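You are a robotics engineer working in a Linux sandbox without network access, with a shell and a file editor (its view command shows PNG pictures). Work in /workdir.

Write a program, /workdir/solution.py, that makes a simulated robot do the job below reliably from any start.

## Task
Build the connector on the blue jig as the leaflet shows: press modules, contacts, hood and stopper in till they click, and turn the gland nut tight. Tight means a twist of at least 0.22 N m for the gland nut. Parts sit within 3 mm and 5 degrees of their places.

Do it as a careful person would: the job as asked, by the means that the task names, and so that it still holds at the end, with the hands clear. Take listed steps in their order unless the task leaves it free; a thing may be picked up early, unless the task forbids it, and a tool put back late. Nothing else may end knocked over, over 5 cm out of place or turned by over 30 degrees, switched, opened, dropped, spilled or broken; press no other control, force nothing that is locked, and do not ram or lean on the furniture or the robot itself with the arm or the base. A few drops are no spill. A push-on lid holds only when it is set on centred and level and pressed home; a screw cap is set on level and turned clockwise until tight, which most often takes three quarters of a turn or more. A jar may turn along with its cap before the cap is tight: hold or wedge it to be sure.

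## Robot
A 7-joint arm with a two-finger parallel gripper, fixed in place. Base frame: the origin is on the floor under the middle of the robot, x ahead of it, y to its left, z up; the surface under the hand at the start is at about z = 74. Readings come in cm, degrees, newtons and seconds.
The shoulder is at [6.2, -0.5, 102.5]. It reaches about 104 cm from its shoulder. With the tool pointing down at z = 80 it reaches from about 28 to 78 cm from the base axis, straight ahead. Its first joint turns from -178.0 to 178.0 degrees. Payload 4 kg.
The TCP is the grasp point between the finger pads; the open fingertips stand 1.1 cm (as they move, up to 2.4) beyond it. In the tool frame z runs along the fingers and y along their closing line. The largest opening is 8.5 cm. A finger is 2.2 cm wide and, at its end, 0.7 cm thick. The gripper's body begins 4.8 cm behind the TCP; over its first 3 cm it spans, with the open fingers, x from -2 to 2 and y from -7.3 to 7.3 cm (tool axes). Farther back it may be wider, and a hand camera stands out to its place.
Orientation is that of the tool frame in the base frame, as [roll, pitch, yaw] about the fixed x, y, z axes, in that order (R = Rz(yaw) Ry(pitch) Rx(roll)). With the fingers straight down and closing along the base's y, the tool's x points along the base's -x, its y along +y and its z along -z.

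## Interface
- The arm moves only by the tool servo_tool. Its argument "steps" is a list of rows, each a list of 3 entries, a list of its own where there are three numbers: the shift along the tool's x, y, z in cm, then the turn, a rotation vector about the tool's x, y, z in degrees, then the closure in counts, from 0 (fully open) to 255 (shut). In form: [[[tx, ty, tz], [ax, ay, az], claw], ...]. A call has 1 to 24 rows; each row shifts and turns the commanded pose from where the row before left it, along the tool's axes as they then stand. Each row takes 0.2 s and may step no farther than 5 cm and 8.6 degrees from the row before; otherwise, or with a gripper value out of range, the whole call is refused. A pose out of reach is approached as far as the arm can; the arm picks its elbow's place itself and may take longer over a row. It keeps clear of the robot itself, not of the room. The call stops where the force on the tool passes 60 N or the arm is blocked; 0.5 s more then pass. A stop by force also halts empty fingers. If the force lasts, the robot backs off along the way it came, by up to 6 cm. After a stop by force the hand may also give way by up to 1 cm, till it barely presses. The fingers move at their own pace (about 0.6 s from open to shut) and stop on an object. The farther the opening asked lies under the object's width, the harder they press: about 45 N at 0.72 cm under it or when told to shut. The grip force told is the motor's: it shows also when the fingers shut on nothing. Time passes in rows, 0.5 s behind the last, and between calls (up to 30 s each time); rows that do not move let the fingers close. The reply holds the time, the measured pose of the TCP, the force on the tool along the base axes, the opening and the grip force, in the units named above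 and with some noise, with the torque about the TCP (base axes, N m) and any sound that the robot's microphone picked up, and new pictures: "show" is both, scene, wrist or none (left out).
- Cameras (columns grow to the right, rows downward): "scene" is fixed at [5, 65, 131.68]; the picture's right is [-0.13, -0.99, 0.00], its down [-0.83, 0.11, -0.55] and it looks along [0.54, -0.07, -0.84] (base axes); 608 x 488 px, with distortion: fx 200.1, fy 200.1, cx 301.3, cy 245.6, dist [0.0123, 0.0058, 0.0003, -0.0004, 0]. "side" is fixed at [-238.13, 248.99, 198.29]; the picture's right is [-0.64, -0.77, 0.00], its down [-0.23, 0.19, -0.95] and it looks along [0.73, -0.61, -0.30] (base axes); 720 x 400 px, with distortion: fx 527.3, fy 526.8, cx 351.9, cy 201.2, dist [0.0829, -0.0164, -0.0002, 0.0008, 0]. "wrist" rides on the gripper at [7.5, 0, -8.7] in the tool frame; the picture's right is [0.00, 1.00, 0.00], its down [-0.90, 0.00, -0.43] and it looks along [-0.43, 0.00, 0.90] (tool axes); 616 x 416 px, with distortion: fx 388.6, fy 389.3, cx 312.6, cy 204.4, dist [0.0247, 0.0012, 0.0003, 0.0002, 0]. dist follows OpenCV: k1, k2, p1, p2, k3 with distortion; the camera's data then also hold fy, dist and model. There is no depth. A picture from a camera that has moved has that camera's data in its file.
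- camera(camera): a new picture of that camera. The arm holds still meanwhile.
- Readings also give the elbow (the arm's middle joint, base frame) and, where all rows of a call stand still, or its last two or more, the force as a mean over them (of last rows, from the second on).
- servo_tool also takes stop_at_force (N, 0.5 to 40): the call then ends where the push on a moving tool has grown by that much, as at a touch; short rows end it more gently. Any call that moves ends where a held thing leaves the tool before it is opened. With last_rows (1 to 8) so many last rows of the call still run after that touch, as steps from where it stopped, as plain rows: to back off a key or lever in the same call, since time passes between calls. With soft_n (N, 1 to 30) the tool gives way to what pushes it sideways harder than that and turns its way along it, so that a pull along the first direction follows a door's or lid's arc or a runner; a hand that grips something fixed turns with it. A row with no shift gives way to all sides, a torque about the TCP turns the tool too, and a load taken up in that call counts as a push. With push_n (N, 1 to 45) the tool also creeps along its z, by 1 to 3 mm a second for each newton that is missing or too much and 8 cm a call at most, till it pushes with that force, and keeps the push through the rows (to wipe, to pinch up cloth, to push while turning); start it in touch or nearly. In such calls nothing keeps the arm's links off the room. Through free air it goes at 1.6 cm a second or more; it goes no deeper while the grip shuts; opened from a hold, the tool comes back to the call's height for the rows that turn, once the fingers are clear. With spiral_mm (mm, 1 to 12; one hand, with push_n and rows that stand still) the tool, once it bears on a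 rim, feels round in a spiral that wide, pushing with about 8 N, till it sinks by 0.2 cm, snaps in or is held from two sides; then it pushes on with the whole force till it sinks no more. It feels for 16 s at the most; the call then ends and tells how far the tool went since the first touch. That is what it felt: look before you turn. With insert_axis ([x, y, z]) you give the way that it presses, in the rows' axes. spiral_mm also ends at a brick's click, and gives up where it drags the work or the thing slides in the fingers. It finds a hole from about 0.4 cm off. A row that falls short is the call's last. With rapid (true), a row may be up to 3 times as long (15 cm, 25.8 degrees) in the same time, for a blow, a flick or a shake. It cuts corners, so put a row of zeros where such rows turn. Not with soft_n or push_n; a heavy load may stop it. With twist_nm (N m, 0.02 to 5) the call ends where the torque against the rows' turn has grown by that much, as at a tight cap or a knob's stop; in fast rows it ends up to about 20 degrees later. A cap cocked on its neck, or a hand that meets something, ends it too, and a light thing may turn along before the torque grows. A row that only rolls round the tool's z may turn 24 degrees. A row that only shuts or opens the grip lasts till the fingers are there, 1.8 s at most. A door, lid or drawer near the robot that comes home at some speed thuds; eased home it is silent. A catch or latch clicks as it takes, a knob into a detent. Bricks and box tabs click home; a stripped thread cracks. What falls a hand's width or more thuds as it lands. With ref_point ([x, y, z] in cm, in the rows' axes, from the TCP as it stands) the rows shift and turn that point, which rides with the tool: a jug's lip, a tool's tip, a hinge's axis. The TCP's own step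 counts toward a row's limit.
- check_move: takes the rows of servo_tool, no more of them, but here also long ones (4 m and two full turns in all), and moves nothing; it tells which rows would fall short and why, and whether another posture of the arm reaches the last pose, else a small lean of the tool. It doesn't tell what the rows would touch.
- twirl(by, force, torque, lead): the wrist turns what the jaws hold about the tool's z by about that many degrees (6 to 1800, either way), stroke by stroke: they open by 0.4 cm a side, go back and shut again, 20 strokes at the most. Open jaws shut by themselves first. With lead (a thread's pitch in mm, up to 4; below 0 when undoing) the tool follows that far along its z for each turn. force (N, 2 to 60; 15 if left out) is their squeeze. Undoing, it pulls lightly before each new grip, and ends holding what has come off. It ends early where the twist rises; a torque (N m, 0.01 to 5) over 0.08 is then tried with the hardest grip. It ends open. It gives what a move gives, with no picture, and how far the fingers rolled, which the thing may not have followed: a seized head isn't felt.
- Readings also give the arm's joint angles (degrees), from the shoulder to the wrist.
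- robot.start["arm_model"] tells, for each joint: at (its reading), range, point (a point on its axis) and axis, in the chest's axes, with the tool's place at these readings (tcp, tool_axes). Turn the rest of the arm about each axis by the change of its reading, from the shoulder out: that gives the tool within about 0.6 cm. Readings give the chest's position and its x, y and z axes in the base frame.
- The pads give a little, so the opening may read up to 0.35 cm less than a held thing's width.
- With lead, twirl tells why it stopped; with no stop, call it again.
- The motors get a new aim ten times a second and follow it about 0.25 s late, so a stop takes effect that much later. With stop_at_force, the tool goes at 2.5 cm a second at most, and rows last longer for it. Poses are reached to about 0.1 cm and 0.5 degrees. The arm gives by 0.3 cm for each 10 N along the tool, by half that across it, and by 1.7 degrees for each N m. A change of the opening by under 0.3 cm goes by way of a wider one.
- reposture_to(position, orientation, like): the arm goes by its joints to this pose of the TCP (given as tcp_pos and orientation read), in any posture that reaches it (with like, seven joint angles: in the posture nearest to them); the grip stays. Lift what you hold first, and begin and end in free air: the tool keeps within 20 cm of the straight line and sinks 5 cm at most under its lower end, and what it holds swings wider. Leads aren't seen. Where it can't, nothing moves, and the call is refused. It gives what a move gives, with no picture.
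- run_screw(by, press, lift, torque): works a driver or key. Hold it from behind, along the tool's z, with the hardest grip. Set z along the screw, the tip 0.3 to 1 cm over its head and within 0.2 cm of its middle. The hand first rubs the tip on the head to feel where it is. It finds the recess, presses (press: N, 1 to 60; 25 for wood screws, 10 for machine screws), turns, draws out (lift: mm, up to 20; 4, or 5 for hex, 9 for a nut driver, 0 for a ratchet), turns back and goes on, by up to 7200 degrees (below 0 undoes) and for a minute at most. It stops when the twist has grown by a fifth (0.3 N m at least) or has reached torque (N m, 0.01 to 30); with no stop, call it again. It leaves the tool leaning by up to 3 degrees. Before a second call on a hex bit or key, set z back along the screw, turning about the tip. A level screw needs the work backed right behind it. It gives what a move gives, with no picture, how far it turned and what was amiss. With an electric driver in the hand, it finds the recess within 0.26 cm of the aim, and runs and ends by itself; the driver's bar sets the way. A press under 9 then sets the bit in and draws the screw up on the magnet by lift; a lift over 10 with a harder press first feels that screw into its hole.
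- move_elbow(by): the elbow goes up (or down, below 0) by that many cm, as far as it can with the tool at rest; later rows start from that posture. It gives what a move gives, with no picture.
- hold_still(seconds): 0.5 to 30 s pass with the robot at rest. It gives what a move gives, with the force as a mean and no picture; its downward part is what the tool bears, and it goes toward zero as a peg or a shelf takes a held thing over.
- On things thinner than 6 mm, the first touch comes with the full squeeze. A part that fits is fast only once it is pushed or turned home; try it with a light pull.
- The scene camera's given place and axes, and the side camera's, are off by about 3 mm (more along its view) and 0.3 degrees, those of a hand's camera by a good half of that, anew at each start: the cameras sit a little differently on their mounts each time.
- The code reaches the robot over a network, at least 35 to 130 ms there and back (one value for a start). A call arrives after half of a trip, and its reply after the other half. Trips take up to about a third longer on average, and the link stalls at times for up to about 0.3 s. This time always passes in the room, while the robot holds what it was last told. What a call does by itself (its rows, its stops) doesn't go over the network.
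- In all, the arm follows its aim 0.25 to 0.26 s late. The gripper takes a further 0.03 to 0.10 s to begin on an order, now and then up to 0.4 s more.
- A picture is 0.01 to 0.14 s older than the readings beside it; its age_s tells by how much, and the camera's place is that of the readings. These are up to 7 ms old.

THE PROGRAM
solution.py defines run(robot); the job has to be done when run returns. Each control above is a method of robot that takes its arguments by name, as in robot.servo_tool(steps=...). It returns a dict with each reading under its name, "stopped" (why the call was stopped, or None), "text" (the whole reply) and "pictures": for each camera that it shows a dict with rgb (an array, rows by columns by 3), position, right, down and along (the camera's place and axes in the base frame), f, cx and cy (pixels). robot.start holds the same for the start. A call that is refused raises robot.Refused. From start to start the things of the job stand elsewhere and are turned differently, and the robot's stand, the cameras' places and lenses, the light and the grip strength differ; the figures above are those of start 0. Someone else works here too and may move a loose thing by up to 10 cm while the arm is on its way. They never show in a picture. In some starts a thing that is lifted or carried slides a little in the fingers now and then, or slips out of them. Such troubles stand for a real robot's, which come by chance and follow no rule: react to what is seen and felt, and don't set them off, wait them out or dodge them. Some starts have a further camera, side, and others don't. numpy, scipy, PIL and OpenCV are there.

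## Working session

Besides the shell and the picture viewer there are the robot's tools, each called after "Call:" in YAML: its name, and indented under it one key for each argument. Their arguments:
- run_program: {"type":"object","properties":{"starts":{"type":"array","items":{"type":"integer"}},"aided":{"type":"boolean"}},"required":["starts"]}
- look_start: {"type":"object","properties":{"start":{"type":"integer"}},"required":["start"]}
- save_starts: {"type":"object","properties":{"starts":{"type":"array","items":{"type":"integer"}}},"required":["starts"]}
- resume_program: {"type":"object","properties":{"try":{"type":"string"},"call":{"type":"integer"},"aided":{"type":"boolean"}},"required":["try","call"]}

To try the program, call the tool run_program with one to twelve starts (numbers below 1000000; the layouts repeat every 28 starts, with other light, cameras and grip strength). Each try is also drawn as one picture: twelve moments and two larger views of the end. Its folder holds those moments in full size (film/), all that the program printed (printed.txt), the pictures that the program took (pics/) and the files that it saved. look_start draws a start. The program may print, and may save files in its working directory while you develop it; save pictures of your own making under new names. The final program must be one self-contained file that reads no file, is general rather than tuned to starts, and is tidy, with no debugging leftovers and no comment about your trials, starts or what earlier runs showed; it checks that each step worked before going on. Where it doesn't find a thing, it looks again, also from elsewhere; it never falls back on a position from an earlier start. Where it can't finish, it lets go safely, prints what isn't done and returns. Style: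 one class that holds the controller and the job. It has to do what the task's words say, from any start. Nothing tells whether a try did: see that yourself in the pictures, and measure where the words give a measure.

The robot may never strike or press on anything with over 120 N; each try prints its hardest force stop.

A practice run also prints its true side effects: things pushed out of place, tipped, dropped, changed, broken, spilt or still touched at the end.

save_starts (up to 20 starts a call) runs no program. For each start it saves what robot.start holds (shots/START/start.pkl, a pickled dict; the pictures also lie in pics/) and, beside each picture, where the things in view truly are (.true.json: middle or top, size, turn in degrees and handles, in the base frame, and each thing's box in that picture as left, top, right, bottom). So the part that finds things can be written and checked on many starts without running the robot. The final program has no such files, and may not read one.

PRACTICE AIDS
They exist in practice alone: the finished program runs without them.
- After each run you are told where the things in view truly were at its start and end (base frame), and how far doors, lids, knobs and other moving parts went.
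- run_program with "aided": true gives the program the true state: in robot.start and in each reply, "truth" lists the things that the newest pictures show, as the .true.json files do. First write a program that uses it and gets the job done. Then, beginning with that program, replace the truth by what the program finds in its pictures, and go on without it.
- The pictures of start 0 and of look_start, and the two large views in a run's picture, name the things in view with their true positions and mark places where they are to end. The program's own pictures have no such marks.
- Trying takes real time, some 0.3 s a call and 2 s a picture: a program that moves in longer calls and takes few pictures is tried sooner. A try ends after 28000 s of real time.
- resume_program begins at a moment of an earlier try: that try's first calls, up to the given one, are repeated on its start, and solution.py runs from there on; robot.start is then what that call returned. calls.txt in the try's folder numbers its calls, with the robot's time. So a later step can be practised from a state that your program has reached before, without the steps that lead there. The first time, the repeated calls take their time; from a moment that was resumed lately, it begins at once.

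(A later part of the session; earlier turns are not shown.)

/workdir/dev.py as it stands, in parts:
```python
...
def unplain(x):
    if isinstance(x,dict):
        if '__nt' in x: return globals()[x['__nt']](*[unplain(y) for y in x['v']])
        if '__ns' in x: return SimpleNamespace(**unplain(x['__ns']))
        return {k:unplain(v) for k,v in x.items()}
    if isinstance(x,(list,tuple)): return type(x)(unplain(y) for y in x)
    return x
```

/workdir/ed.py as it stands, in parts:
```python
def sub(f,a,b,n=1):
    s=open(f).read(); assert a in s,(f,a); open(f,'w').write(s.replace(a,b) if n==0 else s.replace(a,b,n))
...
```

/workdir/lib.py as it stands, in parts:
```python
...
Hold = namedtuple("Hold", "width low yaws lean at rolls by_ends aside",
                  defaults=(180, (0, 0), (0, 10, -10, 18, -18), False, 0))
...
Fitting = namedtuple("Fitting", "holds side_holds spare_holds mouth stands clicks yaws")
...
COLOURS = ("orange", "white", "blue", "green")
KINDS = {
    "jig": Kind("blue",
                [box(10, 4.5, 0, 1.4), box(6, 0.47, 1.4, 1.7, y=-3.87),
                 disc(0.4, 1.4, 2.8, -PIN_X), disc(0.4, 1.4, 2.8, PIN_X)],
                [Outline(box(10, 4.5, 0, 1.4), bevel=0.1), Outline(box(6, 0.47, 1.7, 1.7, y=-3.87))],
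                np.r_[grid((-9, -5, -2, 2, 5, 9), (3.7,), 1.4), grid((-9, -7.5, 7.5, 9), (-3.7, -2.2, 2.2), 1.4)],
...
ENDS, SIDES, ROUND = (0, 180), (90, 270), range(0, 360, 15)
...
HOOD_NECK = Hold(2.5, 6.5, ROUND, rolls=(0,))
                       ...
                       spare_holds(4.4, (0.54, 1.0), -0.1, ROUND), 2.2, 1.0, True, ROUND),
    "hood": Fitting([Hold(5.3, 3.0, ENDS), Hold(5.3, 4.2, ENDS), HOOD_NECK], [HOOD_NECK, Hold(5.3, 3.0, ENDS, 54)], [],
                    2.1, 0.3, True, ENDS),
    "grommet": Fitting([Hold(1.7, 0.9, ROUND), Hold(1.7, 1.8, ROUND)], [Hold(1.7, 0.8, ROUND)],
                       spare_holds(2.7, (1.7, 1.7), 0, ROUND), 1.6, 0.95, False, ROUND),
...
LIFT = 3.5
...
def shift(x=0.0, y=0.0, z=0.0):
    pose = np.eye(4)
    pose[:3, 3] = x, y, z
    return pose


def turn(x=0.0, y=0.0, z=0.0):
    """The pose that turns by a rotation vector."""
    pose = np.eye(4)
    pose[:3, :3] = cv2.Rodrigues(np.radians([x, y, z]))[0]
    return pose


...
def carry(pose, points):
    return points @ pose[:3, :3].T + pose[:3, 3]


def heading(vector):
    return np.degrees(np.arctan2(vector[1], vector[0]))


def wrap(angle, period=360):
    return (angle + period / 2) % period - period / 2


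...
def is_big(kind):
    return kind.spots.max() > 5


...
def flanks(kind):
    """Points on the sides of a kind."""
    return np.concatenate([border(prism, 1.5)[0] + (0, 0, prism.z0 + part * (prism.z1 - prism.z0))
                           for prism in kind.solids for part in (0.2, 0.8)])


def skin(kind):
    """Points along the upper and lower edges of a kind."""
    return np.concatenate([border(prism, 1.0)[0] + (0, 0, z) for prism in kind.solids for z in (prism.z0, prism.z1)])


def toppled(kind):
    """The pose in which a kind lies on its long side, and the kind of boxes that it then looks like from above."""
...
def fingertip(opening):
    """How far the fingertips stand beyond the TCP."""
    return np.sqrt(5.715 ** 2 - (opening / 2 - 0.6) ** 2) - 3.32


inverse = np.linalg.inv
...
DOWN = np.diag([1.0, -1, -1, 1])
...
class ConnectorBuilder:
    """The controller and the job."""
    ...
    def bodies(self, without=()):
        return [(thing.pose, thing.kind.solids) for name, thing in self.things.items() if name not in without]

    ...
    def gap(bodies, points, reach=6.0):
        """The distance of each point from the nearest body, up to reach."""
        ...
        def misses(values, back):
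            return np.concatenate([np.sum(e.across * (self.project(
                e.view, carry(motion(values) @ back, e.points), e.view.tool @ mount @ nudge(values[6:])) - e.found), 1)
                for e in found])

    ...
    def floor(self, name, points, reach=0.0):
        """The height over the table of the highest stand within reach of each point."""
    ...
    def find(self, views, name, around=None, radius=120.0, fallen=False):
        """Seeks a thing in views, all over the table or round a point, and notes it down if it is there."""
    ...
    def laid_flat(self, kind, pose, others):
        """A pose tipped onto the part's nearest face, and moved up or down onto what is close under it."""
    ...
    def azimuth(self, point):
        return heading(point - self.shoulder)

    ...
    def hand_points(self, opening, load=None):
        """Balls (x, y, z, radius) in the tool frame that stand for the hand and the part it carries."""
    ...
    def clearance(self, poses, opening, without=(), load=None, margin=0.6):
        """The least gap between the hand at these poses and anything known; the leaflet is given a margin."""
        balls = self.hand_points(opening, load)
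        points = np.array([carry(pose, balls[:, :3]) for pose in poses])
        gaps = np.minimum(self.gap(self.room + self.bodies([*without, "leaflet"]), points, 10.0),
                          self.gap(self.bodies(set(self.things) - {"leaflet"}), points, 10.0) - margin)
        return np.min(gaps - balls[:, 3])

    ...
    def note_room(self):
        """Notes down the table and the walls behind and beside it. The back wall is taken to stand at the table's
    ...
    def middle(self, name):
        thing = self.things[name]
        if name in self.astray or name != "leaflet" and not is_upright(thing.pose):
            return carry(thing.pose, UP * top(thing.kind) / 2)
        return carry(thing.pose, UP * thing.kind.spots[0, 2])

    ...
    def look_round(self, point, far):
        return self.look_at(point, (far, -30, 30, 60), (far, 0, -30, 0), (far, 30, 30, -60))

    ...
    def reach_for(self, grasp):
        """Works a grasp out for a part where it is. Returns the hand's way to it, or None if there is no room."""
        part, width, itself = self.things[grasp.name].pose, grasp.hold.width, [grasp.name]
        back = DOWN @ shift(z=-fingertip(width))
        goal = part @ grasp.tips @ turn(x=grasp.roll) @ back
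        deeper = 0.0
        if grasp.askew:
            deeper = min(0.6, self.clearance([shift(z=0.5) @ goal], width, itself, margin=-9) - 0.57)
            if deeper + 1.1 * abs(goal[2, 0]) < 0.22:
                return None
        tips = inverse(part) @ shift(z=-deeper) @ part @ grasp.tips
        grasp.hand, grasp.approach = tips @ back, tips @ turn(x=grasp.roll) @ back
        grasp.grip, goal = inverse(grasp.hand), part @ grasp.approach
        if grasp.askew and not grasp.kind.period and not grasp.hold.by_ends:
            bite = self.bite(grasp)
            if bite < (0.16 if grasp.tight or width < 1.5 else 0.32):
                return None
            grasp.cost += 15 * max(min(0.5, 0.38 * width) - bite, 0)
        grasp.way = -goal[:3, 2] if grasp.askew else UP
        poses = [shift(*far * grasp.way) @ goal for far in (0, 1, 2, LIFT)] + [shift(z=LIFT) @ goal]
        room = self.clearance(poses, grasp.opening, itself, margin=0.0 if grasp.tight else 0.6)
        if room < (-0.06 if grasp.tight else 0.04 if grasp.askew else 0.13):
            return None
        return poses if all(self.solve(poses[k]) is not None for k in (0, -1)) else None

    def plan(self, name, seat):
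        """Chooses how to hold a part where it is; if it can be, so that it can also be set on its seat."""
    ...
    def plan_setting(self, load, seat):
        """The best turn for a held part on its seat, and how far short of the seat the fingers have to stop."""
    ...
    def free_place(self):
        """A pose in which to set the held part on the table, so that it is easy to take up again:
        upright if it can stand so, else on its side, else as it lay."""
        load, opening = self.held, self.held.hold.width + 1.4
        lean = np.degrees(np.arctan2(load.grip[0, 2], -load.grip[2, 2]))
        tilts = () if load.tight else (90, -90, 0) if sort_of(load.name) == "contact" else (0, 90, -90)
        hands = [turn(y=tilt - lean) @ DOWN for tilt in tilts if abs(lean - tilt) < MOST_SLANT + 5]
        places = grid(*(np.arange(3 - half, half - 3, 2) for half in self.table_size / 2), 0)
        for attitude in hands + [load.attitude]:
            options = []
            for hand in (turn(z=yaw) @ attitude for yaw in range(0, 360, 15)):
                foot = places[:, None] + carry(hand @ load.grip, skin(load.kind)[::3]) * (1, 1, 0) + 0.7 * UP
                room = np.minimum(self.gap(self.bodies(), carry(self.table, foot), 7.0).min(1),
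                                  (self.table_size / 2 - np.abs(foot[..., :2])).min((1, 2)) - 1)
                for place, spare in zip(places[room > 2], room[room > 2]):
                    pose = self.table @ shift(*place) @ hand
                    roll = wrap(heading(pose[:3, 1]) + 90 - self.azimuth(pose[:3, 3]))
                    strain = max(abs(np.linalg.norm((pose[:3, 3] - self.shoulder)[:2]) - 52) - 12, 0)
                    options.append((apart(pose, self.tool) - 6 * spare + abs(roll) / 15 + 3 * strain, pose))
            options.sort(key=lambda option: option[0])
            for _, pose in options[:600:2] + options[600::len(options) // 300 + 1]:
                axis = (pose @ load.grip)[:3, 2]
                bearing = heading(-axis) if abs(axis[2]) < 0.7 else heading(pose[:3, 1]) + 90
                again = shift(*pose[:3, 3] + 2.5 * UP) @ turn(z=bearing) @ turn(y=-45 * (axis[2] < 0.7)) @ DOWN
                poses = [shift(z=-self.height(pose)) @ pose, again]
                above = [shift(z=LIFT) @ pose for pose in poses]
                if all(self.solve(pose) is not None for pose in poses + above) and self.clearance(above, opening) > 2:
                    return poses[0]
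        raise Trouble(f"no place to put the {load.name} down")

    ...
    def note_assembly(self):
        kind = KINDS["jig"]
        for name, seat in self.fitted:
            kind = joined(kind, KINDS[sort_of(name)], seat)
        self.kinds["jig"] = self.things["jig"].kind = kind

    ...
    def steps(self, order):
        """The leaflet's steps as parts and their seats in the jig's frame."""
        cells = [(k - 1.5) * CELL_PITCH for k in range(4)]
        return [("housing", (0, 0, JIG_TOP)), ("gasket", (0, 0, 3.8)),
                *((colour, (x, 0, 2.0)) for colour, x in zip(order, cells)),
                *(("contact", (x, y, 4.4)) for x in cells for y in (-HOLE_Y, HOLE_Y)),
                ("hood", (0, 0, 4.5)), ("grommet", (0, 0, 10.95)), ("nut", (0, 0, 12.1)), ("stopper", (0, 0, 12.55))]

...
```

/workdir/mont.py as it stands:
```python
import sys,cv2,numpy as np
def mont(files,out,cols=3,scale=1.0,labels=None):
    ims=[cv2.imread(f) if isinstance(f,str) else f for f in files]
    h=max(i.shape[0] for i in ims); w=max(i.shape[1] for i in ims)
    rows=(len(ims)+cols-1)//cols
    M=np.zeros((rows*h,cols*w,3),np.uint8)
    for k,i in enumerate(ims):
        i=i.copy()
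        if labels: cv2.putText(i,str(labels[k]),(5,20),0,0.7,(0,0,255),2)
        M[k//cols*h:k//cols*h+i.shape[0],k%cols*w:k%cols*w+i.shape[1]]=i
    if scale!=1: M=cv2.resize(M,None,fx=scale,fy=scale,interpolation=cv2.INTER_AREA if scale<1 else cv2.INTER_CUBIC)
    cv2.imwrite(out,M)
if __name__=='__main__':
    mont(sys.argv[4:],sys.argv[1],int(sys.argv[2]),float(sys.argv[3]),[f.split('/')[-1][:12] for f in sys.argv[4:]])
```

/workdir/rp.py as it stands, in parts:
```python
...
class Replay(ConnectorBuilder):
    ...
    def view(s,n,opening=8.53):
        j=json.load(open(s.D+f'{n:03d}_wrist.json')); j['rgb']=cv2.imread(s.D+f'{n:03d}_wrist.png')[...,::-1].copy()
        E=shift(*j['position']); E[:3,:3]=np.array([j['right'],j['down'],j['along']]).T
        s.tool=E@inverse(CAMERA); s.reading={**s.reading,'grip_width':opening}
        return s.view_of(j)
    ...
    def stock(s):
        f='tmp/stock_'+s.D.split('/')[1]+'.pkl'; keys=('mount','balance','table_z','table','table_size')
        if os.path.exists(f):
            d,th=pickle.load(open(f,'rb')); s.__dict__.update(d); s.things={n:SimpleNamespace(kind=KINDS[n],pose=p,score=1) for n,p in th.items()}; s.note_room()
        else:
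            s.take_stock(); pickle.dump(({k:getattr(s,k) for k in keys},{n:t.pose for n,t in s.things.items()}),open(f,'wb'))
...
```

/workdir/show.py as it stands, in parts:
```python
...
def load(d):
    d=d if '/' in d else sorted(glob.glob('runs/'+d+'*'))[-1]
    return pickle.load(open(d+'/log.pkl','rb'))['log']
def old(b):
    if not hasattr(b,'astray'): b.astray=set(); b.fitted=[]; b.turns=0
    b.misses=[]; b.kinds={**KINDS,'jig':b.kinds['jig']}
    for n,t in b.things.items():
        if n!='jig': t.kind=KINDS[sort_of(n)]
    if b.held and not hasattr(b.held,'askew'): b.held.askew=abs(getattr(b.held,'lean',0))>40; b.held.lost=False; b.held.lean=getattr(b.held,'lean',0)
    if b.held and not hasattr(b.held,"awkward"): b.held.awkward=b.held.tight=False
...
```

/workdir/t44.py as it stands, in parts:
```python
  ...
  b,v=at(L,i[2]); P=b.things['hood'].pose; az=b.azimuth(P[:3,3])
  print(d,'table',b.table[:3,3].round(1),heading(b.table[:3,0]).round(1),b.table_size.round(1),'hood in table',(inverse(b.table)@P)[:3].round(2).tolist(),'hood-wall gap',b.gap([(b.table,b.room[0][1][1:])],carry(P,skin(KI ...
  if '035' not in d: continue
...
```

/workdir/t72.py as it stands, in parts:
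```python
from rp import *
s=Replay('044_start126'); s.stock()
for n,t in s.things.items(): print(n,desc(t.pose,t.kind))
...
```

View /workdir/m1.png

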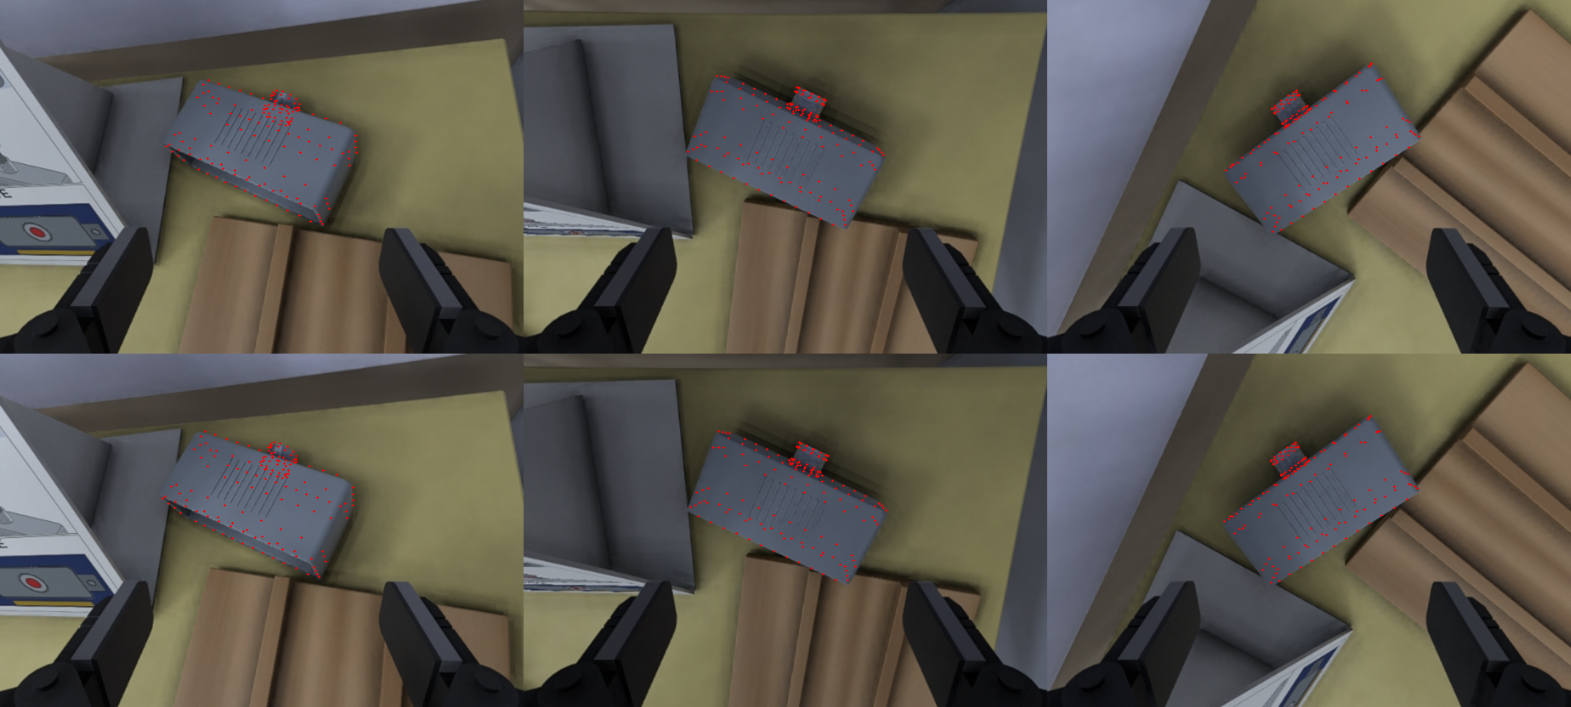

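```bash
cd /workdir && cat > t73.py <<'EOF'
from rp import *
s=Replay('044_start126'); s.stock()
for n in ('housing','gasket',*COLOURS): s.things.pop(n,None)
s.fitted=[(n,se) for n,se in s.steps(COLOURS)[:14]]; s.note_assembly()
s.astray.add('hood')
V=[s.view(n) for n in (343,346,348)]
s.find(V,'hood',np.array([62.6,-30.9,76.6]),4,True); s.note_room(); s.astray.clear()
print('table',s.table[:3,3],s.table_size,'hood in table',carry(inverse(s.table),s.middle('hood')))
part=s.things['hood'].pose
for k in range(7):
    t=time.time(); g=s.plan('hood',(0,0,4.5)); s.misses.append(g); goal=part@g.approach
    own=s.clearance([shift(*f*g.way)@goal for f in (0,1,2,3)],g.opening,set(s.things)-{'hood'})
    print(g.hold[:2],'yaw',g.yaw,'lean',g.lean,'slant %.0f cost %.1f own %.2f'%(g.slant,g.cost,own),g.tight,goal[:3,3],goal[:3,2],'%.0fs'%(time.time()-t))
for n in (350,368,387,407,425,444,463):
    s.view(n); print(n,s.tool[:3,3],s.tool[:3,2])
EOF
export OMP_NUM_THREADS=1 OPENBLAS_NUM_THREADS=1; time python t73.py
```

```text
table [49.99 -0.26 73.95] [45.  99.5] hood in table [ 12.65 -30.75   2.65]
(2.5, 6.5) yaw 90 lean 108 slant 18 cost 26.0 own -0.83 False [ 65.2  -32.13  78.  ] [ 0.28 -0.12 -0.95] 0s
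(2.5, 6.5) yaw 120 lean 99 slant 31 cost 30.5 own -1.37 False [ 65.23 -33.04  77.42] [ 0.34  0.39 -0.86] 0s
(2.5, 6.5) yaw 90 lean 108 slant 18 cost 36.0 own -0.83 False [ 65.2  -32.13  78.  ] [ 0.28 -0.12 -0.95] 0s
(2.5, 6.5) yaw 105 lean 135 slant 47 cost 40.0 own -2.99 False [ 63.97 -31.92  77.14] [ 0.72 -0.12 -0.68] 0s
(2.5, 6.5) yaw 120 lean 99 slant 31 cost 43.5 own -1.37 False [ 65.23 -33.04  77.42] [ 0.34  0.39 -0.86] 0s
(2.5, 6.5) yaw 285 lean -99 slant 17 cost 48.8 own -1.00 False [ 65.39 -32.67  77.59] [ 0.25  0.17 -0.95] 0s
(2.5, 6.5) yaw 90 lean 108 slant 18 cost 52.0 own -0.83 False [ 65.2  -32.13  78.  ] [ 0.28 -0.12 -0.95] 0s
350 [ 62.32 -30.91  87.65] [ 0.28 -0.13 -0.95]
368 [ 61.14 -37.84  87.6 ] [ 0.34  0.39 -0.86]
387 [ 62.2  -30.94  87.57] [ 0.28 -0.12 -0.95]
407 [ 54.26 -30.45  86.16] [ 0.72 -0.11 -0.69]
425 [ 61.44 -37.88  87.71] [ 0.33  0.39 -0.86]
444 [ 62.89 -34.54  88.  ] [ 0.24  0.18 -0.95]
463 [ 62.54 -30.93  87.59] [ 0.28 -0.12 -0.95]
real	0m5.144s
user	0m4.767s
sys	0m0.123s
```

```bash
cd /workdir && cat > e.py <<'EOF'
exec(open('ed.py').read())
sub(H,'''    "hood": Fitting([Hold(5.3, 3.0, ENDS), Hold(5.3, 4.2, ENDS), HOOD_NECK], [HOOD_NECK, Hold(5.3, 3.0, ENDS, 54)], [],
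                    2.1, 0.3, True, ENDS),''','''    "hood": Fitting([Hold(5.3, 3.0, ENDS), Hold(5.3, 4.2, ENDS), HOOD_NECK], [HOOD_NECK, Hold(5.3, 3.0, ENDS, 54)],
                    [Hold(6.3, 1.0, ENDS, 27, rolls=(0,), by_ends=True, aside=aside) for aside in (3, -3, 5, -5)],
                    2.1, 0.3, True, ENDS),''')
sub(J,'''        back = DOWN @ shift(z=-fingertip(width))
''','''        back, by_neck = DOWN @ shift(z=-fingertip(width)), grasp.hold is HOOD_NECK
''')
sub(J,'''        tips = inverse(part) @ shift(z=-deeper) @ part @ grasp.tips
''','''        tips = shift(*-deeper * part[2, :3] * (1, 1, not by_neck)) @ grasp.tips
''')
sub(J,'''        room = self.clearance(poses, grasp.opening, itself, margin=0.0 if grasp.tight else 0.6)
''','''        room = self.clearance(poses, grasp.opening, () if by_neck else itself, margin=0.0 if grasp.tight else 0.6)
''')
EOF
python e.py; cat src/p0_head.py src/p1_see.py src/p2_move.py src/p3_job.py > lib.py; cat t69.py; nproc
```

```text
from show import *
import multiprocessing as mp,time
R=pickle.load(open('tmp/states.pkl','rb')); SEAT=(0,0,12.55)
def state(n):
    b=ConnectorBuilder.__new__(ConnectorBuilder); b.__dict__.update(unplain(pickle.loads(R[n][0]))); b.held=None; old(b); b.tool=R[n][1]; b.note_room(); b.fitted=b.steps(COLOURS)[:-1]
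    for k in list(b.things):
        if k not in('jig','leaflet','block','rest','stopper'): del b.things[k]
    b.note_assembly(); b.reading={'grip_width':8.5}; b.travel=lambda p:None; b.snap=lambda:None
    return b
def one(a):
    n,seed=a; b=state(n); rng=np.random.default_rng(seed*100+n); K=KINDS['stopper']; home=b.things['stopper'].pose[:3,3]
    while True:
        ang=rng.uniform(0,6.283); p=home+rng.uniform(3,10)*np.array([np.cos(ang),np.sin(ang),0]); p[2]=b.table_z
        pose=shift(*p)@turn(z=rng.uniform(0,360))@[toppled(K)[0],shift(z=2.6)@turn(x=180),shift(z=0.38)@turn(x=73),np.eye(4)][(0,1,2,1,0,3)[seed%6]]
        if (b.table_size/2-np.abs(carry(inverse(b.table),p)[:2])).min()>1.5 and b.gap(b.bodies(['stopper']),carry(pose,skin(K))).min()>0.02: break
    b.things['stopper'].pose=pose; b.astray={'stopper'}; t0=time.time()
    out=f"{n:2d} {seed} r{np.linalg.norm((p-b.shoulder)[:2]):.0f} gap{b.gap(b.bodies(['stopper']),carry(pose,skin(K))).min():.1f} b{wrap(heading(-pose[:3,2])-b.azimuth(p)):.0f}"
    try:
        out+=f" v{len(b.look_round(b.middle('stopper'),32))}{len(b.look_round(b.middle('stopper'),23))}"
        for k in range(4):
            g=b.plan('stopper',SEAT); part=b.things['stopper'].pose; goal=part@g.approach; b.reading={'grip_width':g.hold.width}
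            out+=f" |{'T' if g.tight else ''}{'E' if g.hold.by_ends else ''} w{g.hold.width} a{g.hold.aside} l{g.lean} r{g.roll} s{g.slant:.0f} y{goal[2,1]:.2f} low{b.height(goal):.2f} B{b.bite(g):.2f}"
            b.tool=shift(z=LIFT)@goal; g.taken=g.grip; g.attitude=shift(*-b.tool[:3,3])@b.tool; b.held=g; del b.things['stopper']
            if b.plan_setting(g,SEAT): out+=' OK'; break
            P=b.free_place(); pose=P@g.grip; b.held=None; b.tool=P
            pose=b.laid_flat(K,pose,b.bodies()); b.things['stopper']=SimpleNamespace(kind=K,pose=pose)
        else: out+=' LOOP'
    except Trouble as e: out+=' FAIL '+str(e)
    return out+f' {time.time()-t0:.0f}s'
if __name__=='__main__':
    ns=[int(x) for x in sys.argv[2:]] or sorted(R)
    with mp.Pool(int(os.environ.get('NP',4))) as P:
        for o in P.imap(one,[(n,s) for n in ns for s in range(int(sys.argv[1]))]): print(o,flush=True)
2
```

```bash
cd /workdir && cat show.py | head -20; cat > t74.py <<'EOF'
# geometric test: any part fallen near its home
from show import *
import multiprocessing as mp,time
R=pickle.load(open('tmp/states.pkl','rb')); NAME=sys.argv[1]
def state(n):
    b=ConnectorBuilder.__new__(ConnectorBuilder); b.__dict__.update(unplain(pickle.loads(R[n][0]))); b.held=None; old(b); b.tool=R[n][1]; b.note_room()
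    st=b.steps(COLOURS); k=[s[0] for s in st].index(NAME); b.fitted=st[:k]; b.seat=st[k][1]
    for k,_ in b.fitted: b.things.pop(k,None)
    b.note_assembly(); b.reading={'grip_width':8.5}; b.travel=lambda p:None; b.snap=lambda:None
    return b
def one(a):
    n,seed=a; b=state(n); rng=np.random.default_rng(seed*100+n); K=KINDS[NAME]; SEAT=b.seat
    if NAME not in b.things: return f'{n} none'
    home=b.things[NAME].pose[:3,3]
    for _ in range(5000):
        ang=rng.uniform(0,6.283); p=home+rng.uniform(3,14)*np.array([np.cos(ang),np.sin(ang),0]); p[2]=b.table_z+b.floor(NAME,p,2.0*is_big(K))
        pose=shift(*p)@turn(z=rng.uniform(0,360))@toppled(K)[0]
        pts=carry(pose,np.r_[skin(K),flanks(K)])
        if (b.table_size/2-np.abs(carry(inverse(b.table),p)[:2])).min()>2 and b.gap(b.room+b.bodies([NAME]),pts).min()>-0.05: break
    b.things[NAME].pose=pose; b.astray={NAME}; t0=time.time(); b.note_room()
    out=f"{n:2d} {seed} r{np.linalg.norm((p-b.shoulder)[:2]):.0f} T{carry(inverse(b.table),p)[:2].round()} L{b.gap(b.bodies(set(b.things)-{'leaflet'}),pts).min():.1f} b{wrap(heading(-pose[:3,2])-b.azimuth(p)):.0f}"
    try:
        out+=f" v{len(b.look_round(b.middle(NAME),32))}{len(b.look_round(b.middle(NAME),27))}"
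        for k in range(4):
            g=b.plan(NAME,SEAT); part=b.things[NAME].pose; goal=part@g.approach; b.reading={'grip_width':g.hold.width}
            out+=f" |{'T' if g.tight else ''}{'E' if g.hold.by_ends else ''} w{g.hold.width} a{g.hold.aside} l{g.lean} s{g.slant:.0f} y{goal[2,1]:.2f}"
            b.tool=shift(z=LIFT)@goal; g.taken=g.grip; g.attitude=shift(*-b.tool[:3,3])@b.tool; b.held=g; del b.things[NAME]
            if b.plan_setting(g,SEAT): out+=' OK'; break
            P=b.free_place(); pose=P@g.grip; b.held=None; b.tool=P
            pose=b.laid_flat(K,pose,b.bodies()); b.things[NAME]=SimpleNamespace(kind=K,pose=pose); out+=f' up{pose[2,2]:.0f}'
        else: out+=' LOOP'
    except Trouble as e: out+=' FAIL '+str(e)
    return out+f' {time.time()-t0:.0f}s'
if __name__=='__main__':
    ns=[int(x) for x in sys.argv[3:]] or sorted(R)
    with mp.Pool(2) as P:
        for o in P.imap(one,[(n,s) for n in ns for s in range(int(sys.argv[2]))]): print(o,flush=True)
EOF
export OMP_NUM_THREADS=1 OPENBLAS_NUM_THREADS=1; python t73.py | head -5; time timeout 500 python t74.py hood 4 > tmp/h.txt; cut -c1-170 tmp/h.txt
```

```text
import sys,glob,pickle,cv2,os,types
import numpy as np
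exec(open('/workdir/lib.py').read()); exec(open('/workdir/dev.py').read())
from mont import mont
def load(d):
    d=d if '/' in d else sorted(glob.glob('runs/'+d+'*'))[-1]
    return pickle.load(open(d+'/log.pkl','rb'))['log']
def old(b):
    if not hasattr(b,'astray'): b.astray=set(); b.fitted=[]; b.turns=0
    b.misses=[]; b.kinds={**KINDS,'jig':b.kinds['jig']}
    for n,t in b.things.items():
        if n!='jig': t.kind=KINDS[sort_of(n)]
    if b.held and not hasattr(b.held,'askew'): b.held.askew=abs(getattr(b.held,'lean',0))>40; b.held.lost=False; b.held.lean=getattr(b.held,'lean',0)
    if b.held and not hasattr(b.held,"awkward"): b.held.awkward=b.held.tight=False
def at(L,i,after=False):
    """builder in the state of picture i (after: things as at the next picture)"""
    b=ConnectorBuilder.__new__(ConnectorBuilder); b.__dict__.update(unplain(pickle.loads(L[i]['state']))); b.reading=L[i]['reading']; old(b); b.tool=L[i]['tool']
    return b,b.view_of(L[i]['pic'])
def draw(b,view,S=1,things=None):
    im=cv2.resize(view.picture['rgb'][...,::-1],None,fx=S,fy=S,interpolation=cv2.INTER_CUBIC)
table [49.99 -0.26 73.95] [45.  99.5] hood in table [ 12.65 -30.75   2.65]
(6.3, 1.0) yaw 0 lean 0 slant 0 cost 4.5 own 0.35 True [ 60.63 -33.4   78.8 ] [-0. -0. -1.] 0s
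(6.3, 1.0) yaw 180 lean 0 slant 0 cost 6.5 own 0.35 True [ 60.63 -33.4   78.8 ] [-0. -0. -1.] 0s
(6.3, 1.0) yaw 0 lean 0 slant 0 cost 8.5 own 0.35 True [ 59.83 -35.23  78.8 ] [-0. -0. -1.] 0s
(6.3, 1.0) yaw 180 lean 0 slant 0 cost 10.5 own 0.35 True [ 59.83 -35.23  78.8 ] [-0. -0. -1.] 0s
 0 0 r66 T[  9. -34.] L5.7 b86 v33 | w2.5 a0 l-54 s39 y0.26 up1 | w5.3 a0 l0 s0 y-0.00 OK 2s
 0 1 r74 T[ 12. -43.] L6.0 b-180 v33 FAIL no way to hold the hood 0s
 0 2 r63 T[  5. -35.] L6.0 b85 v33 | w2.5 a0 l-54 s39 y0.26 up1 | w5.3 a0 l0 s0 y-0.00 OK 1s
 0 3 r65 T[  6. -36.] L6.0 b-149 v33 | w2.5 a0 l81 s17 y0.26 up-0 | w2.5 a0 l45 s47 y0.26 OK 2s
 1 0 r48 T[ -8. -28.] L3.1 b134 v33 | w2.5 a0 l54 s36 y0.00 up1 | w5.3 a0 l0 s0 y-0.00 OK 2s
 1 1 r67 T[  5. -43.] L6.0 b8 v33 | w2.5 a0 l-45 s47 y-0.26 OK 0s
 1 2 r52 T[ -8. -34.] L6.0 b-85 v33 | w2.5 a0 l-45 s45 y-0.00 OK 0s
 1 3 r57 T[  2. -31.] L3.7 b-156 v33 | w2.5 a0 l72 s23 y0.26 up0 | w2.5 a0 l-45 s45 y-0.00 OK 2s
 2 0 r81 T[ 18. -37.] L6.0 b-151 v33 FAIL no way to hold the hood 1s
 2 1 r72 T[  4. -40.] L6.0 b130 v33 |TE w6.3 a3 l9 s9 y0.00 up0 | w2.5 a0 l45 s45 y0.00 OK 2s
 2 2 r74 T[  7. -40.] L6.0 b139 v33 |TE w6.3 a3 l0 s0 y0.00 up0 | w2.5 a0 l-45 s45 y-0.00 OK 2s
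 2 3 r72 T[ 13. -28.] L3.0 b-55 v33 |TE w6.3 a-3 l0 s0 y0.00 up0 | w2.5 a0 l-54 s36 y-0.00 OK 2s
 3 0 r82 T[  9. -37.] L6.0 b4 v33 | w2.5 a0 l-45 s47 y-0.26 OK 0s
 3 1 r76 T[  6. -31.] L2.9 b139 v33 |TE w6.3 a3 l-9 s9 y0.00 up0 | w2.5 a0 l-54 s36 y-0.00 OK 2s
 3 2 r77 T[  0. -41.] L6.0 b114 v33 | w2.5 a0 l-72 s35 y0.50 up0 | w2.5 a0 l45 s45 y0.00 OK 1s
 3 3 r76 T[  7. -30.] L1.1 b148 v33 |TE w6.3 a3 l-18 s18 y0.00 up0 | w2.5 a0 l-54 s36 y-0.00 OK 2s
 5 0 r80 T[ 17. -39.] L6.0 b-90 v33 | w2.5 a0 l-72 s35 y-0.50 up0 | w2.5 a0 l45 s47 y0.26 OK 1s
 5 1 r71 T[  6. -39.] L6.0 b109 v33 | w2.5 a0 l72 s23 y-0.26 up0 | w2.5 a0 l45 s47 y0.26 OK 1s
 5 2 r79 T[ 18. -34.] L6.0 b-155 v33 FAIL no way to hold the hood 0s
 5 3 r77 T[ 11. -43.] L6.0 b-125 v33 |TE w6.3 a3 l18 s18 y0.00 up0 | w2.5 a0 l45 s47 y0.26 OK 2s
 6 0 r78 T[  8. -39.] L6.0 b-147 v33 |TE w6.3 a3 l-18 s18 y0.00 up0 | w2.5 a0 l-45 s45 y-0.00 OK 2s
 6 1 r73 T[  7. -31.] L5.5 b125 v33 | w2.5 a0 l-72 s35 y0.50 up0 | w2.5 a0 l45 s45 y0.00 OK 2s
 6 2 r88 T[ 15. -47.] L6.0 b20 v33 | w2.5 a0 l-45 s45 y-0.00 OK 0s
 6 3 r80 T[  9. -41.] L6.0 b61 v33 | w2.5 a0 l-45 s47 y0.26 OK 0s
 7 0 r59 T[  0. -43.] L6.0 b43 v33 | w2.5 a0 l-45 s45 y-0.00 OK 0s
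 7 1 r61 T[  4. -40.] L6.0 b-59 v33 | w2.5 a0 l-45 s45 y-0.00 OK 0s
 7 2 r56 T[ -1. -39.] L6.0 b-66 v33 | w2.5 a0 l-45 s45 y-0.00 OK 0s
 7 3 r68 T[ 14. -37.] L6.0 b157 v33 |TE w6.3 a3 l0 s0 y0.00 FAIL no place to put the hood down 1s
 8 0 r73 T[  1. -45.] L6.0 b-135 v33 |TE w6.3 a3 l9 s9 y0.00 up0 | w2.5 a0 l-45 s45 y-0.00 OK 2s
 8 1 r71 T[  9. -29.] L1.7 b97 v33 | w2.5 a0 l54 s39 y-0.26 OK 0s
 8 2 r82 T[ 13. -43.] L6.0 b153 v33 FAIL no way to hold the hood 0s
 8 3 r67 T[ -1. -38.] L6.0 b26 v33 | w2.5 a0 l-45 s45 y-0.00 OK 0s
 9 0 r73 T[  5. -40.] L6.0 b-64 v33 | w2.5 a0 l-54 s39 y-0.26 up1 | w5.3 a0 l0 s0 y0.00 OK 2s
 9 1 r57 T[ -6. -28.] L2.4 b-16 v33 | w2.5 a0 l-45 s47 y0.26 OK 0s
 9 2 r71 T[ 10. -26.] L0.4 b-46 v33 |TE w6.3 a3 l-27 s27 y0.00 FAIL no place to put the hood down 2s
 9 3 r71 T[  8. -31.] L2.7 b66 v33 | w2.5 a0 l-45 s45 y-0.00 OK 0s
10 0 r62 T[  2. -47.] L6.0 b70 v33 | w2.5 a0 l-54 s39 y0.26 OK 0s
10 1 r63 T[  7. -42.] L6.0 b82 v33 | w2.5 a0 l-63 s31 y0.26 up0 | w2.5 a0 l-45 s45 y-0.00 OK 1s
10 2 r66 T[  8. -46.] L6.0 b106 v33 | w2.5 a0 l-81 s17 y0.26 up0 | w2.5 a0 l-45 s45 y-0.00 OK 1s
10 3 r57 T[ -1. -43.] L6.0 b14 v33 | w2.5 a0 l-45 s47 y-0.26 OK 0s
11 0 r77 T[ 17. -46.] L6.0 b48 v33 | w2.5 a0 l-36 s55 y0.26 OK 0s
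11 1 r64 T[  2. -46.] L6.0 b119 v33 |TE w6.3 a3 l0 s0 y0.00 up0 | w2.5 a0 l45 s47 y0.26 OK 2s
11 2 r67 T[ 10. -37.] L6.0 b145 v33 | w2.5 a0 l81 s17 y-0.26 up-0 | w2.5 a0 l45 s47 y0.26 OK 2s
11 3 r70 T[  9. -45.] L6.0 b2 v33 | w2.5 a0 l-45 s47 y-0.26 OK 0s
12 0 r61 T[ -0. -34.] L5.5 b31 v33 | w2.5 a0 l-45 s45 y-0.00 OK 0s
12 1 r76 T[ 16. -33.] L5.2 b-9 v33 | w2.5 a0 l-63 s27 y-0.00 up0 | w2.5 a0 l-45 s45 y0.00 OK 2s
12 2 r58 T[ -2. -31.] L6.0 b-120 v33 | w2.5 a0 l-72 s18 y-0.00 up0 | w2.5 a0 l-45 s45 y0.00 OK 2s
12 3 r57 T[ -3. -30.] L6.0 b-92 v33 | w2.5 a0 l-45 s47 y-0.26 OK 0s
13 0 r69 T[  3. -34.] L5.0 b57 v33 | w2.5 a0 l-36 s54 y-0.00 OK 0s
13 1 r73 T[  5. -39.] L6.0 b130 v33 |TE w6.3 a3 l9 s9 y0.00 up0 | w2.5 a0 l-36 s54 y-0.00 OK 2s
13 2 r61 T[-10. -39.] L6.0 b-128 v33 | w2.5 a0 l63 s31 y0.26 up0 | w2.5 a0 l-36 s54 y-0.00 OK 2s
13 3 r62 T[ -8. -38.] L6.0 b4 v33 | w2.5 a0 l-45 s47 y-0.26 up1 | w5.3 a0 l0 s0 y-0.00 OK 2s
14 0 r72 T[ 15. -42.] L6.0 b19 v33 | w2.5 a0 l-45 s45 y-0.00 OK 0s
14 1 r69 T[  9. -45.] L6.0 b3 v33 | w2.5 a0 l-45 s47 y0.26 OK 0s
14 2 r69 T[ 15. -37.] L6.0 b-74 v33 | w2.5 a0 l-81 s17 y-0.26 up0 | w2.5 a0 l-45 s45 y-0.00 OK 2s
14 3 r64 T[  7. -38.] L6.0 b-137 v33 | w2.5 a0 l-81 s17 y-0.26 up0 | w2.5 a0 l-45 s45 y-0.00 OK 1s
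15 0 r67 T[  8. -41.] L6.0 b-163 v33 |TE w6.3 a3 l0 s0 y0.00 up0 | w2.5 a0 l-45 s47 y0.26 up1 | w5.3 a0 l0 s0 y-0.00 OK 3s
15 1 r69 T[ 11. -40.] L6.0 b-92 v33 | w2.5 a0 l-72 s23 y-0.26 up0 | w2.5 a0 l-45 s45 y0.00 OK 1s
15 2 r74 T[ 12. -48.] L6.0 b81 v33 | w2.5 a0 l-81 s17 y0.26 up0 | w2.5 a0 l-45 s45 y-0.00 OK 2s
15 3 r74 T[ 13. -46.] L6.0 b-169 v33 |TE w6.3 a3 l-18 s18 y0.00 up0 | w2.5 a0 l-45 s45 y-0.00 OK 2s
16 0 r66 T[  7. -38.] L6.0 b115 v33 | w2.5 a0 l72 s23 y-0.26 up0 | w2.5 a0 l-45 s45 y0.00 OK 2s
16 1 r67 T[ 10. -36.] L6.0 b143 v33 | w2.5 a0 l81 s17 y-0.26 up-0 | w2.5 a0 l-45 s45 y-0.00 OK 2s
16 2 r64 T[  5. -39.] L6.0 b72 v33 | w2.5 a0 l-45 s47 y0.26 OK 0s
16 3 r69 T[ 11. -38.] L6.0 b7 v33 | w2.5 a0 l-45 s47 y-0.26 OK 0s
17 0 r73 T[ 20. -32.] L4.1 b-150 v33 FAIL no way to hold the hood 1s
17 1 r72 T[ 13. -41.] L6.0 b145 v33 |TE w6.3 a3 l0 s0 y0.00 up0 | w2.5 a0 l-45 s45 y-0.00 OK 2s
17 2 r71 T[ 13. -39.] L6.0 b45 v33 | w2.5 a0 l-45 s45 y-0.00 OK 0s
17 3 r76 T[ 17. -42.] L6.0 b-166 v33 FAIL no way to hold the hood 0s
18 0 r84 T[ 12. -43.] L6.0 b-37 v33 | w2.5 a0 l-45 s47 y-0.26 OK 0s
18 1 r76 T[ 11. -32.] L2.7 b88 v33 |TE w6.3 a3 l18 s18 y0.00 up0 | w2.5 a0 l-36 s54 y-0.00 OK 2s
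18 2 r82 T[  9. -44.] L6.0 b10 v33 | w2.5 a0 l-45 s47 y-0.26 OK 0s
18 3 r73 T[ 10. -27.] L0.7 b-74 v33 FAIL no way to hold the hood 1s
19 0 r46 T[ -4. -26.] L4.3 b-143 v33 | w2.5 a0 l72 s23 y-0.26 up0 | w2.5 a0 l45 s45 y0.00 OK 2s
19 1 r57 T[  5. -34.] L6.0 b-38 v33 | w2.5 a0 l-54 s36 y-0.00 OK 0s
19 2 r60 T[  6. -39.] L6.0 b57 v33 | w2.5 a0 l-45 s45 y-0.00 OK 0s
19 3 r60 T[  3. -42.] L6.0 b48 v33 | w2.5 a0 l-45 s45 y-0.00 OK 0s
20 0 r56 T[  7. -28.] L1.5 b90 v33 | w2.5 a0 l-54 s36 y-0.00 OK 0s
20 1 r56 T[  4. -34.] L6.0 b-86 v33 | w2.5 a0 l-72 s23 y-0.26 up0 | w2.5 a0 l-45 s45 y-0.00 OK 1s
20 2 r66 T[ 14. -37.] L6.0 b33 v33 | w2.5 a0 l-45 s45 y-0.00 OK 0s
20 3 r64 T[  9. -42.] L6.0 b149 v33 |TE w6.3 a3 l0 s0 y0.00 up0 | w2.5 a0 l-45 s47 y-0.26 OK 2s
21 0 r72 T[ 10. -46.] L6.0 b20 v33 | w2.5 a0 l-45 s45 y-0.00 OK 0s
21 1 r64 T[  4. -41.] L6.0 b61 v33 | w2.5 a0 l-45 s47 y0.26 OK 0s
21 2 r66 T[  5. -42.] L6.0 b80 v33 | w2.5 a0 l-63 s31 y0.26 up0 | w2.5 a0 l-45 s45 y-0.00 OK 2s
21 3 r66 T[  1. -47.] L6.0 b-56 v33 | w2.5 a0 l-45 s45 y-0.00 OK 0s
23 0 r69 T[  2. -44.] L6.0 b131 v33 |TE w6.3 a3 l0 s0 y0.00 up0 | w2.5 a0 l-72 s18 y-0.00 up0 | w2.5 a0 l-45 s45 y0.00 OK 3s
23 1 r72 T[  8. -41.] L6.0 b160 v33 |TE w6.3 a3 l0 s0 y0.00 up0 | w2.5 a0 l-45 s45 y-0.00 OK 2s
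23 2 r79 T[ 12. -47.] L6.0 b-35 v33 | w2.5 a0 l-45 s45 y-0.00 OK 0s
23 3 r73 T[  8. -42.] L6.0 b-24 v33 | w2.5 a0 l-45 s45 y-0.00 OK 0s
25 0 r68 T[ 12. -36.] L6.0 b145 v33 |T w2.5 a0 l90 s0 y0.00 up0 | w2.5 a0 l45 s47 y0.26 OK 2s
25 1 r69 T[  8. -45.] L6.0 b-144 v33 | w2.5 a0 l-81 s17 y-0.26 up0 | w2.5 a0 l45 s47 y0.26 OK 1s
25 2 r59 T[  2. -35.] L6.0 b71 v33 | w2.5 a0 l-45 s47 y0.26 up1 | w5.3 a0 l0 s0 y0.00 OK 2s
25 3 r60 T[  5. -30.] L5.1 b-60 v33 | w2.5 a0 l-72 s23 y-0.26 up0 | w2.5 a0 l45 s47 y0.26 OK 2s
real	0m48.677s
user	1m28.708s
sys	0m0.110s
```

```bash
cd /workdir && cat > e.py <<'EOF'
exec(open('ed.py').read())
sub(H,'''Hold(6.3, 1.0, ENDS, 27, rolls=(0,), by_ends=True, aside=aside)''','''Hold(6.3, 1.0, ENDS, 45, by_ends=True, aside=aside)''')
sub(J,'zip(places[room > 2], room[room > 2])','zip(places[room > 1], room[room > 1])')
EOF
python e.py; cat src/p0_head.py src/p1_see.py src/p2_move.py src/p3_job.py > lib.py
python - <<'EOF'
s=open('t74.py').read()
s=s.replace('y{goal[2,1]:.2f}"','y{goal[2,1]:.2f} r{g.roll}"\n            own=np.min(b.gap([(part,K.solids)],carry(part@g.hand,b.hand_points(g.opening)[:,:3]))-b.hand_points(g.opening)[:,3]); out+=f" OWN{own:.2f}"*int(own<0)')
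open('t74.py','w').write(s)
EOF
export OMP_NUM_THREADS=1 OPENBLAS_NUM_THREADS=1; timeout 250 python t74.py hood 8 > tmp/h.txt; wc -l < tmp/h.txt; grep 'FAIL\|LOOP\|OWN' tmp/h.txt | cut -c1-170; for p in orange green; do timeout 150 python t74.py $p 4 > tmp/$p.txt; echo $p; wc -l < tmp/$p.txt; grep 'FAIL\|LOOP\|OWN' tmp/$p.txt | cut -c1-170; done
```

```text
184
 3 4 r86 T[ 16. -31.] L1.9 b170 v33 FAIL no way to hold the hood 1s
16 5 r64 T[ 10. -31.] L1.9 b174 v33 |T w2.5 a0 l90 s0 y0.00 r0 OWN-0.02 up0 | w2.5 a0 l-45 s45 y-0.00 r0 OK 2s
17 0 r73 T[ 20. -32.] L4.1 b-150 v33 FAIL no way to hold the hood 1s
25 0 r68 T[ 12. -36.] L6.0 b145 v33 |T w2.5 a0 l90 s0 y0.00 r0 OWN-0.03 up0 | w2.5 a0 l45 s47 y0.26 r0 OK 3s
orange
92
 3 1 r79 T[10. 40.] L6.0 b-89 v33 FAIL no way to hold the orange 1s
16 2 r64 T[15. 23.] L0.3 b152 v33 FAIL no way to hold the orange 1s
16 3 r60 T[10. 23.] L0.4 b-15 v33 FAIL no way to hold the orange 1s
20 0 r76 T[13. 40.] L6.0 b49 v33 FAIL no way to hold the orange 0s
green
92
12 0 r89 T[11. 48.] L6.0 b73 v22 FAIL no way to hold the green 1s
```

```bash
cd /workdir && cat dev_id.py | cut -c1-200 | head -8; cat dev_p.py dev_d.py dev_s.py | cut -c1-260; grep -h 'left the tool\|has left' runs/0{38,40,43,44}*/printed.txt | cut -c1-60
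```

```text
STARTS={(45.5, 14.9, -6.6, 91.8, 1.8, 73.4, 127.7): 3, (69.8, 22.9, -4.6, 88.0, 1.9, 69.1, 105.2): 23, (40.1, 18.8, -5.0, 93.8, 1.6, 67.4, 134.5): 8, (93.3, 22.7, -1.3, 85.7, 0.5, 71.5, 85.3): 5, (49.
def start_no(robot): return min(STARTS.items(),key=lambda kv:np.abs(np.subtract(kv[0],robot.start['joint angles'])).sum())[1]
CAP=1100
PLAN={3:([0,14,15,16,17],{'stopper':[('tilt',0,40,0)]}),
 4:([0,14,15,16,17],{'stopper':[('tilt',0,45,0)]}),
 7:([0,14,15],{'grommet':[('tilt',0,50,0)]}),
 8:([0,14,15],{'grommet':[('tilt',0,50,0)]}),
 9:([0,14,15,16],{'nut':[('tilt',0,55,0)]}),
 12:([0,1,2,3],{'white':[('tilt',0,50,0)]}),
}
OFF={3:(0,0),4:(4,-3),7:(0,0),8:(-5,3),9:(0.5,0),12:(3,3)}
class Drop(Dev):
    def steps(s,order):
        S=super().steps(order); return [S[k] for k in s.subset]
    def drop(s,mode,seat):
        s.note(f' INJECT {mode}')
        if mode[0]=='hover':
            st=s.plan_setting(s.held,seat); s.travel(s.things['jig'].pose@shift(*mode[1:])@inverse(s.things['jig'].pose)@s.seated(seat,st.yaw))
        if mode[0]=='seat':
            st=s.plan_setting(s.held,seat); h=max(FITTINGS[sort_of(s.held.name)].mouth,top(s.kinds['jig'])-seat[2])+2.5
            s.travel(s.things['jig'].pose@shift(*mode[1:],h)@inverse(s.things['jig'].pose)@s.seated(seat,st.yaw))
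        if mode[0]=='invert': s.invert=1
        if mode[0] in('tilt','invert'):
            base=s.free_place()
            for yaw in (0,45,-45,90,-90,135,-135,180):
                p=base@turn(z=yaw)@turn(*mode[1:]); p=shift(z=0.8-s.height(p))@p
                if s.solve(p) is not None and s.clearance([shift(z=3)@p],s.held.hold.width+3,load=s.held)>2.5: break
            else: s.note(' no tilt pose'); p=shift(z=6)@base
            s.travel(p)
        if mode[0]=='foot':
            Lf=s.things['leaflet'].pose; n=unit(np.cross(Lf[:3,0],UP)); ok=False
            for dx in (0,-5,5,-10,10,-14,14):
              for sl in (45,38,52):
                for yaw in (mode[2]+20,-mode[2]-20,mode[2]+45,-mode[2]-45):
                    p=shift(*(Lf[:3,3]+dx*Lf[:3,0]+3.2*n))@turn(z=heading(-n)+yaw)@turn(y=-sl)@DOWN; p=shift(z=1.0-s.height(p))@p
                    if not ok and s.solve(p) is not None and s.clearance([p],s.held.hold.width+2.5,load=s.held)>0.2: ok=True; goal=p
            if ok: s.travel(shift(z=3)@goal); s.line(goal)
            else: s.note(' no foot pose')
        s.open_to(min(8.5,s.held.hold.width+2.5)); s.send([s.tool]*3); s.reading['grip_width']=0.0
        raise Trouble('injected drop')
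    def grasps(s,name,askew,tight):
        G=super().grasps(name,askew,tight)
        return [g for g in G if abs(g.lean)>=126] if askew and getattr(s,'invert',0) else G
    def put_down(s):
        if getattr(s,'invert',0):
            s.invert=0; s.note(' INJECT invert'); h=s.held; f=shift(z=top(h.kind))@turn(x=180); h.grip=h.grip@f; h.taken=h.taken@f; h.lean=45
            s.check_hold=lambda:None; super().put_down(); del s.check_hold
        else: super().put_down()
    def press(s,name,*a):
        r=super().press(name,*a)
        if name in ('hood','stopper') and abs(r)<0.4 and len(s.subset)<18: s.clicked=True
        return r
    def do_step(s,*a):
        if s.reading['time']>CAP: raise Defeat('time cap')
        super().do_step(*a)
    def bring(s,seat):
        q=s.inject.get(sort_of(s.held.name),[])
        if q:
            m=q.pop(0)
            if m: s.drop(m,seat)
        return super().bring(seat)
def run(robot):
    d=Drop(robot); d.subset,d.inject=PLAN[start_no(robot)]; print(d.subset,d.inject)
    try:
        d.build(); d.check('end'); d.tag='end'; d.looks('jig')
    except Exception:
        traceback.print_exc(limit=-3)
    finally: d.save()
class Silent(Drop):
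    def drop(s,mode,seat):
        s.silent=(s.held.name,OFF[s.no]); super().drop(mode,seat)
    def back_off(s,put_down):
        super().back_off(put_down)
        if getattr(s,'silent',None):
            n,o=s.silent; s.silent=None; p=s.things[n].pose; s.things[n].pose=shift(p[0,3]+o[0],p[1,3]+o[1],s.table_z); s.astray.discard(n); s.second_look=False
def run(robot):
    d=Silent(robot); d.no=start_no(robot); d.subset,d.inject=PLAN[d.no]; print(d.subset,d.inject)
    try:
        d.build(); d.check('end')
    except Exception:
        traceback.print_exc(limit=-3)
    finally: d.save()
Trouble: stopped on the way: stopped in row 2: the held thin
Trouble: stopped on the way: stopped in row 6: the held thin
Trouble: stopped on the way: stopped in row 3: the held thin
Trouble: stopped on the way: stopped in row 17: the held thi
Trouble: stopped on the way: stopped in row 11: the held thi
Trouble: stopped on the way: stopped in row 20: the held thi
Trouble: stopped on the way: stopped in row 11: the held thi
Trouble: stopped on the way: stopped in row 16: the held thi
Trouble: stopped on the way: stopped in row 18: the held thi
Trouble: stopped on the way up: stopped in row 3: the held t
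Trouble: stopped on the way: stopped in row 5: the held thin
Trouble: stopped on the way: stopped in row 11: the held thi
Trouble: stopped on the way: stopped in row 13: the held thi
```

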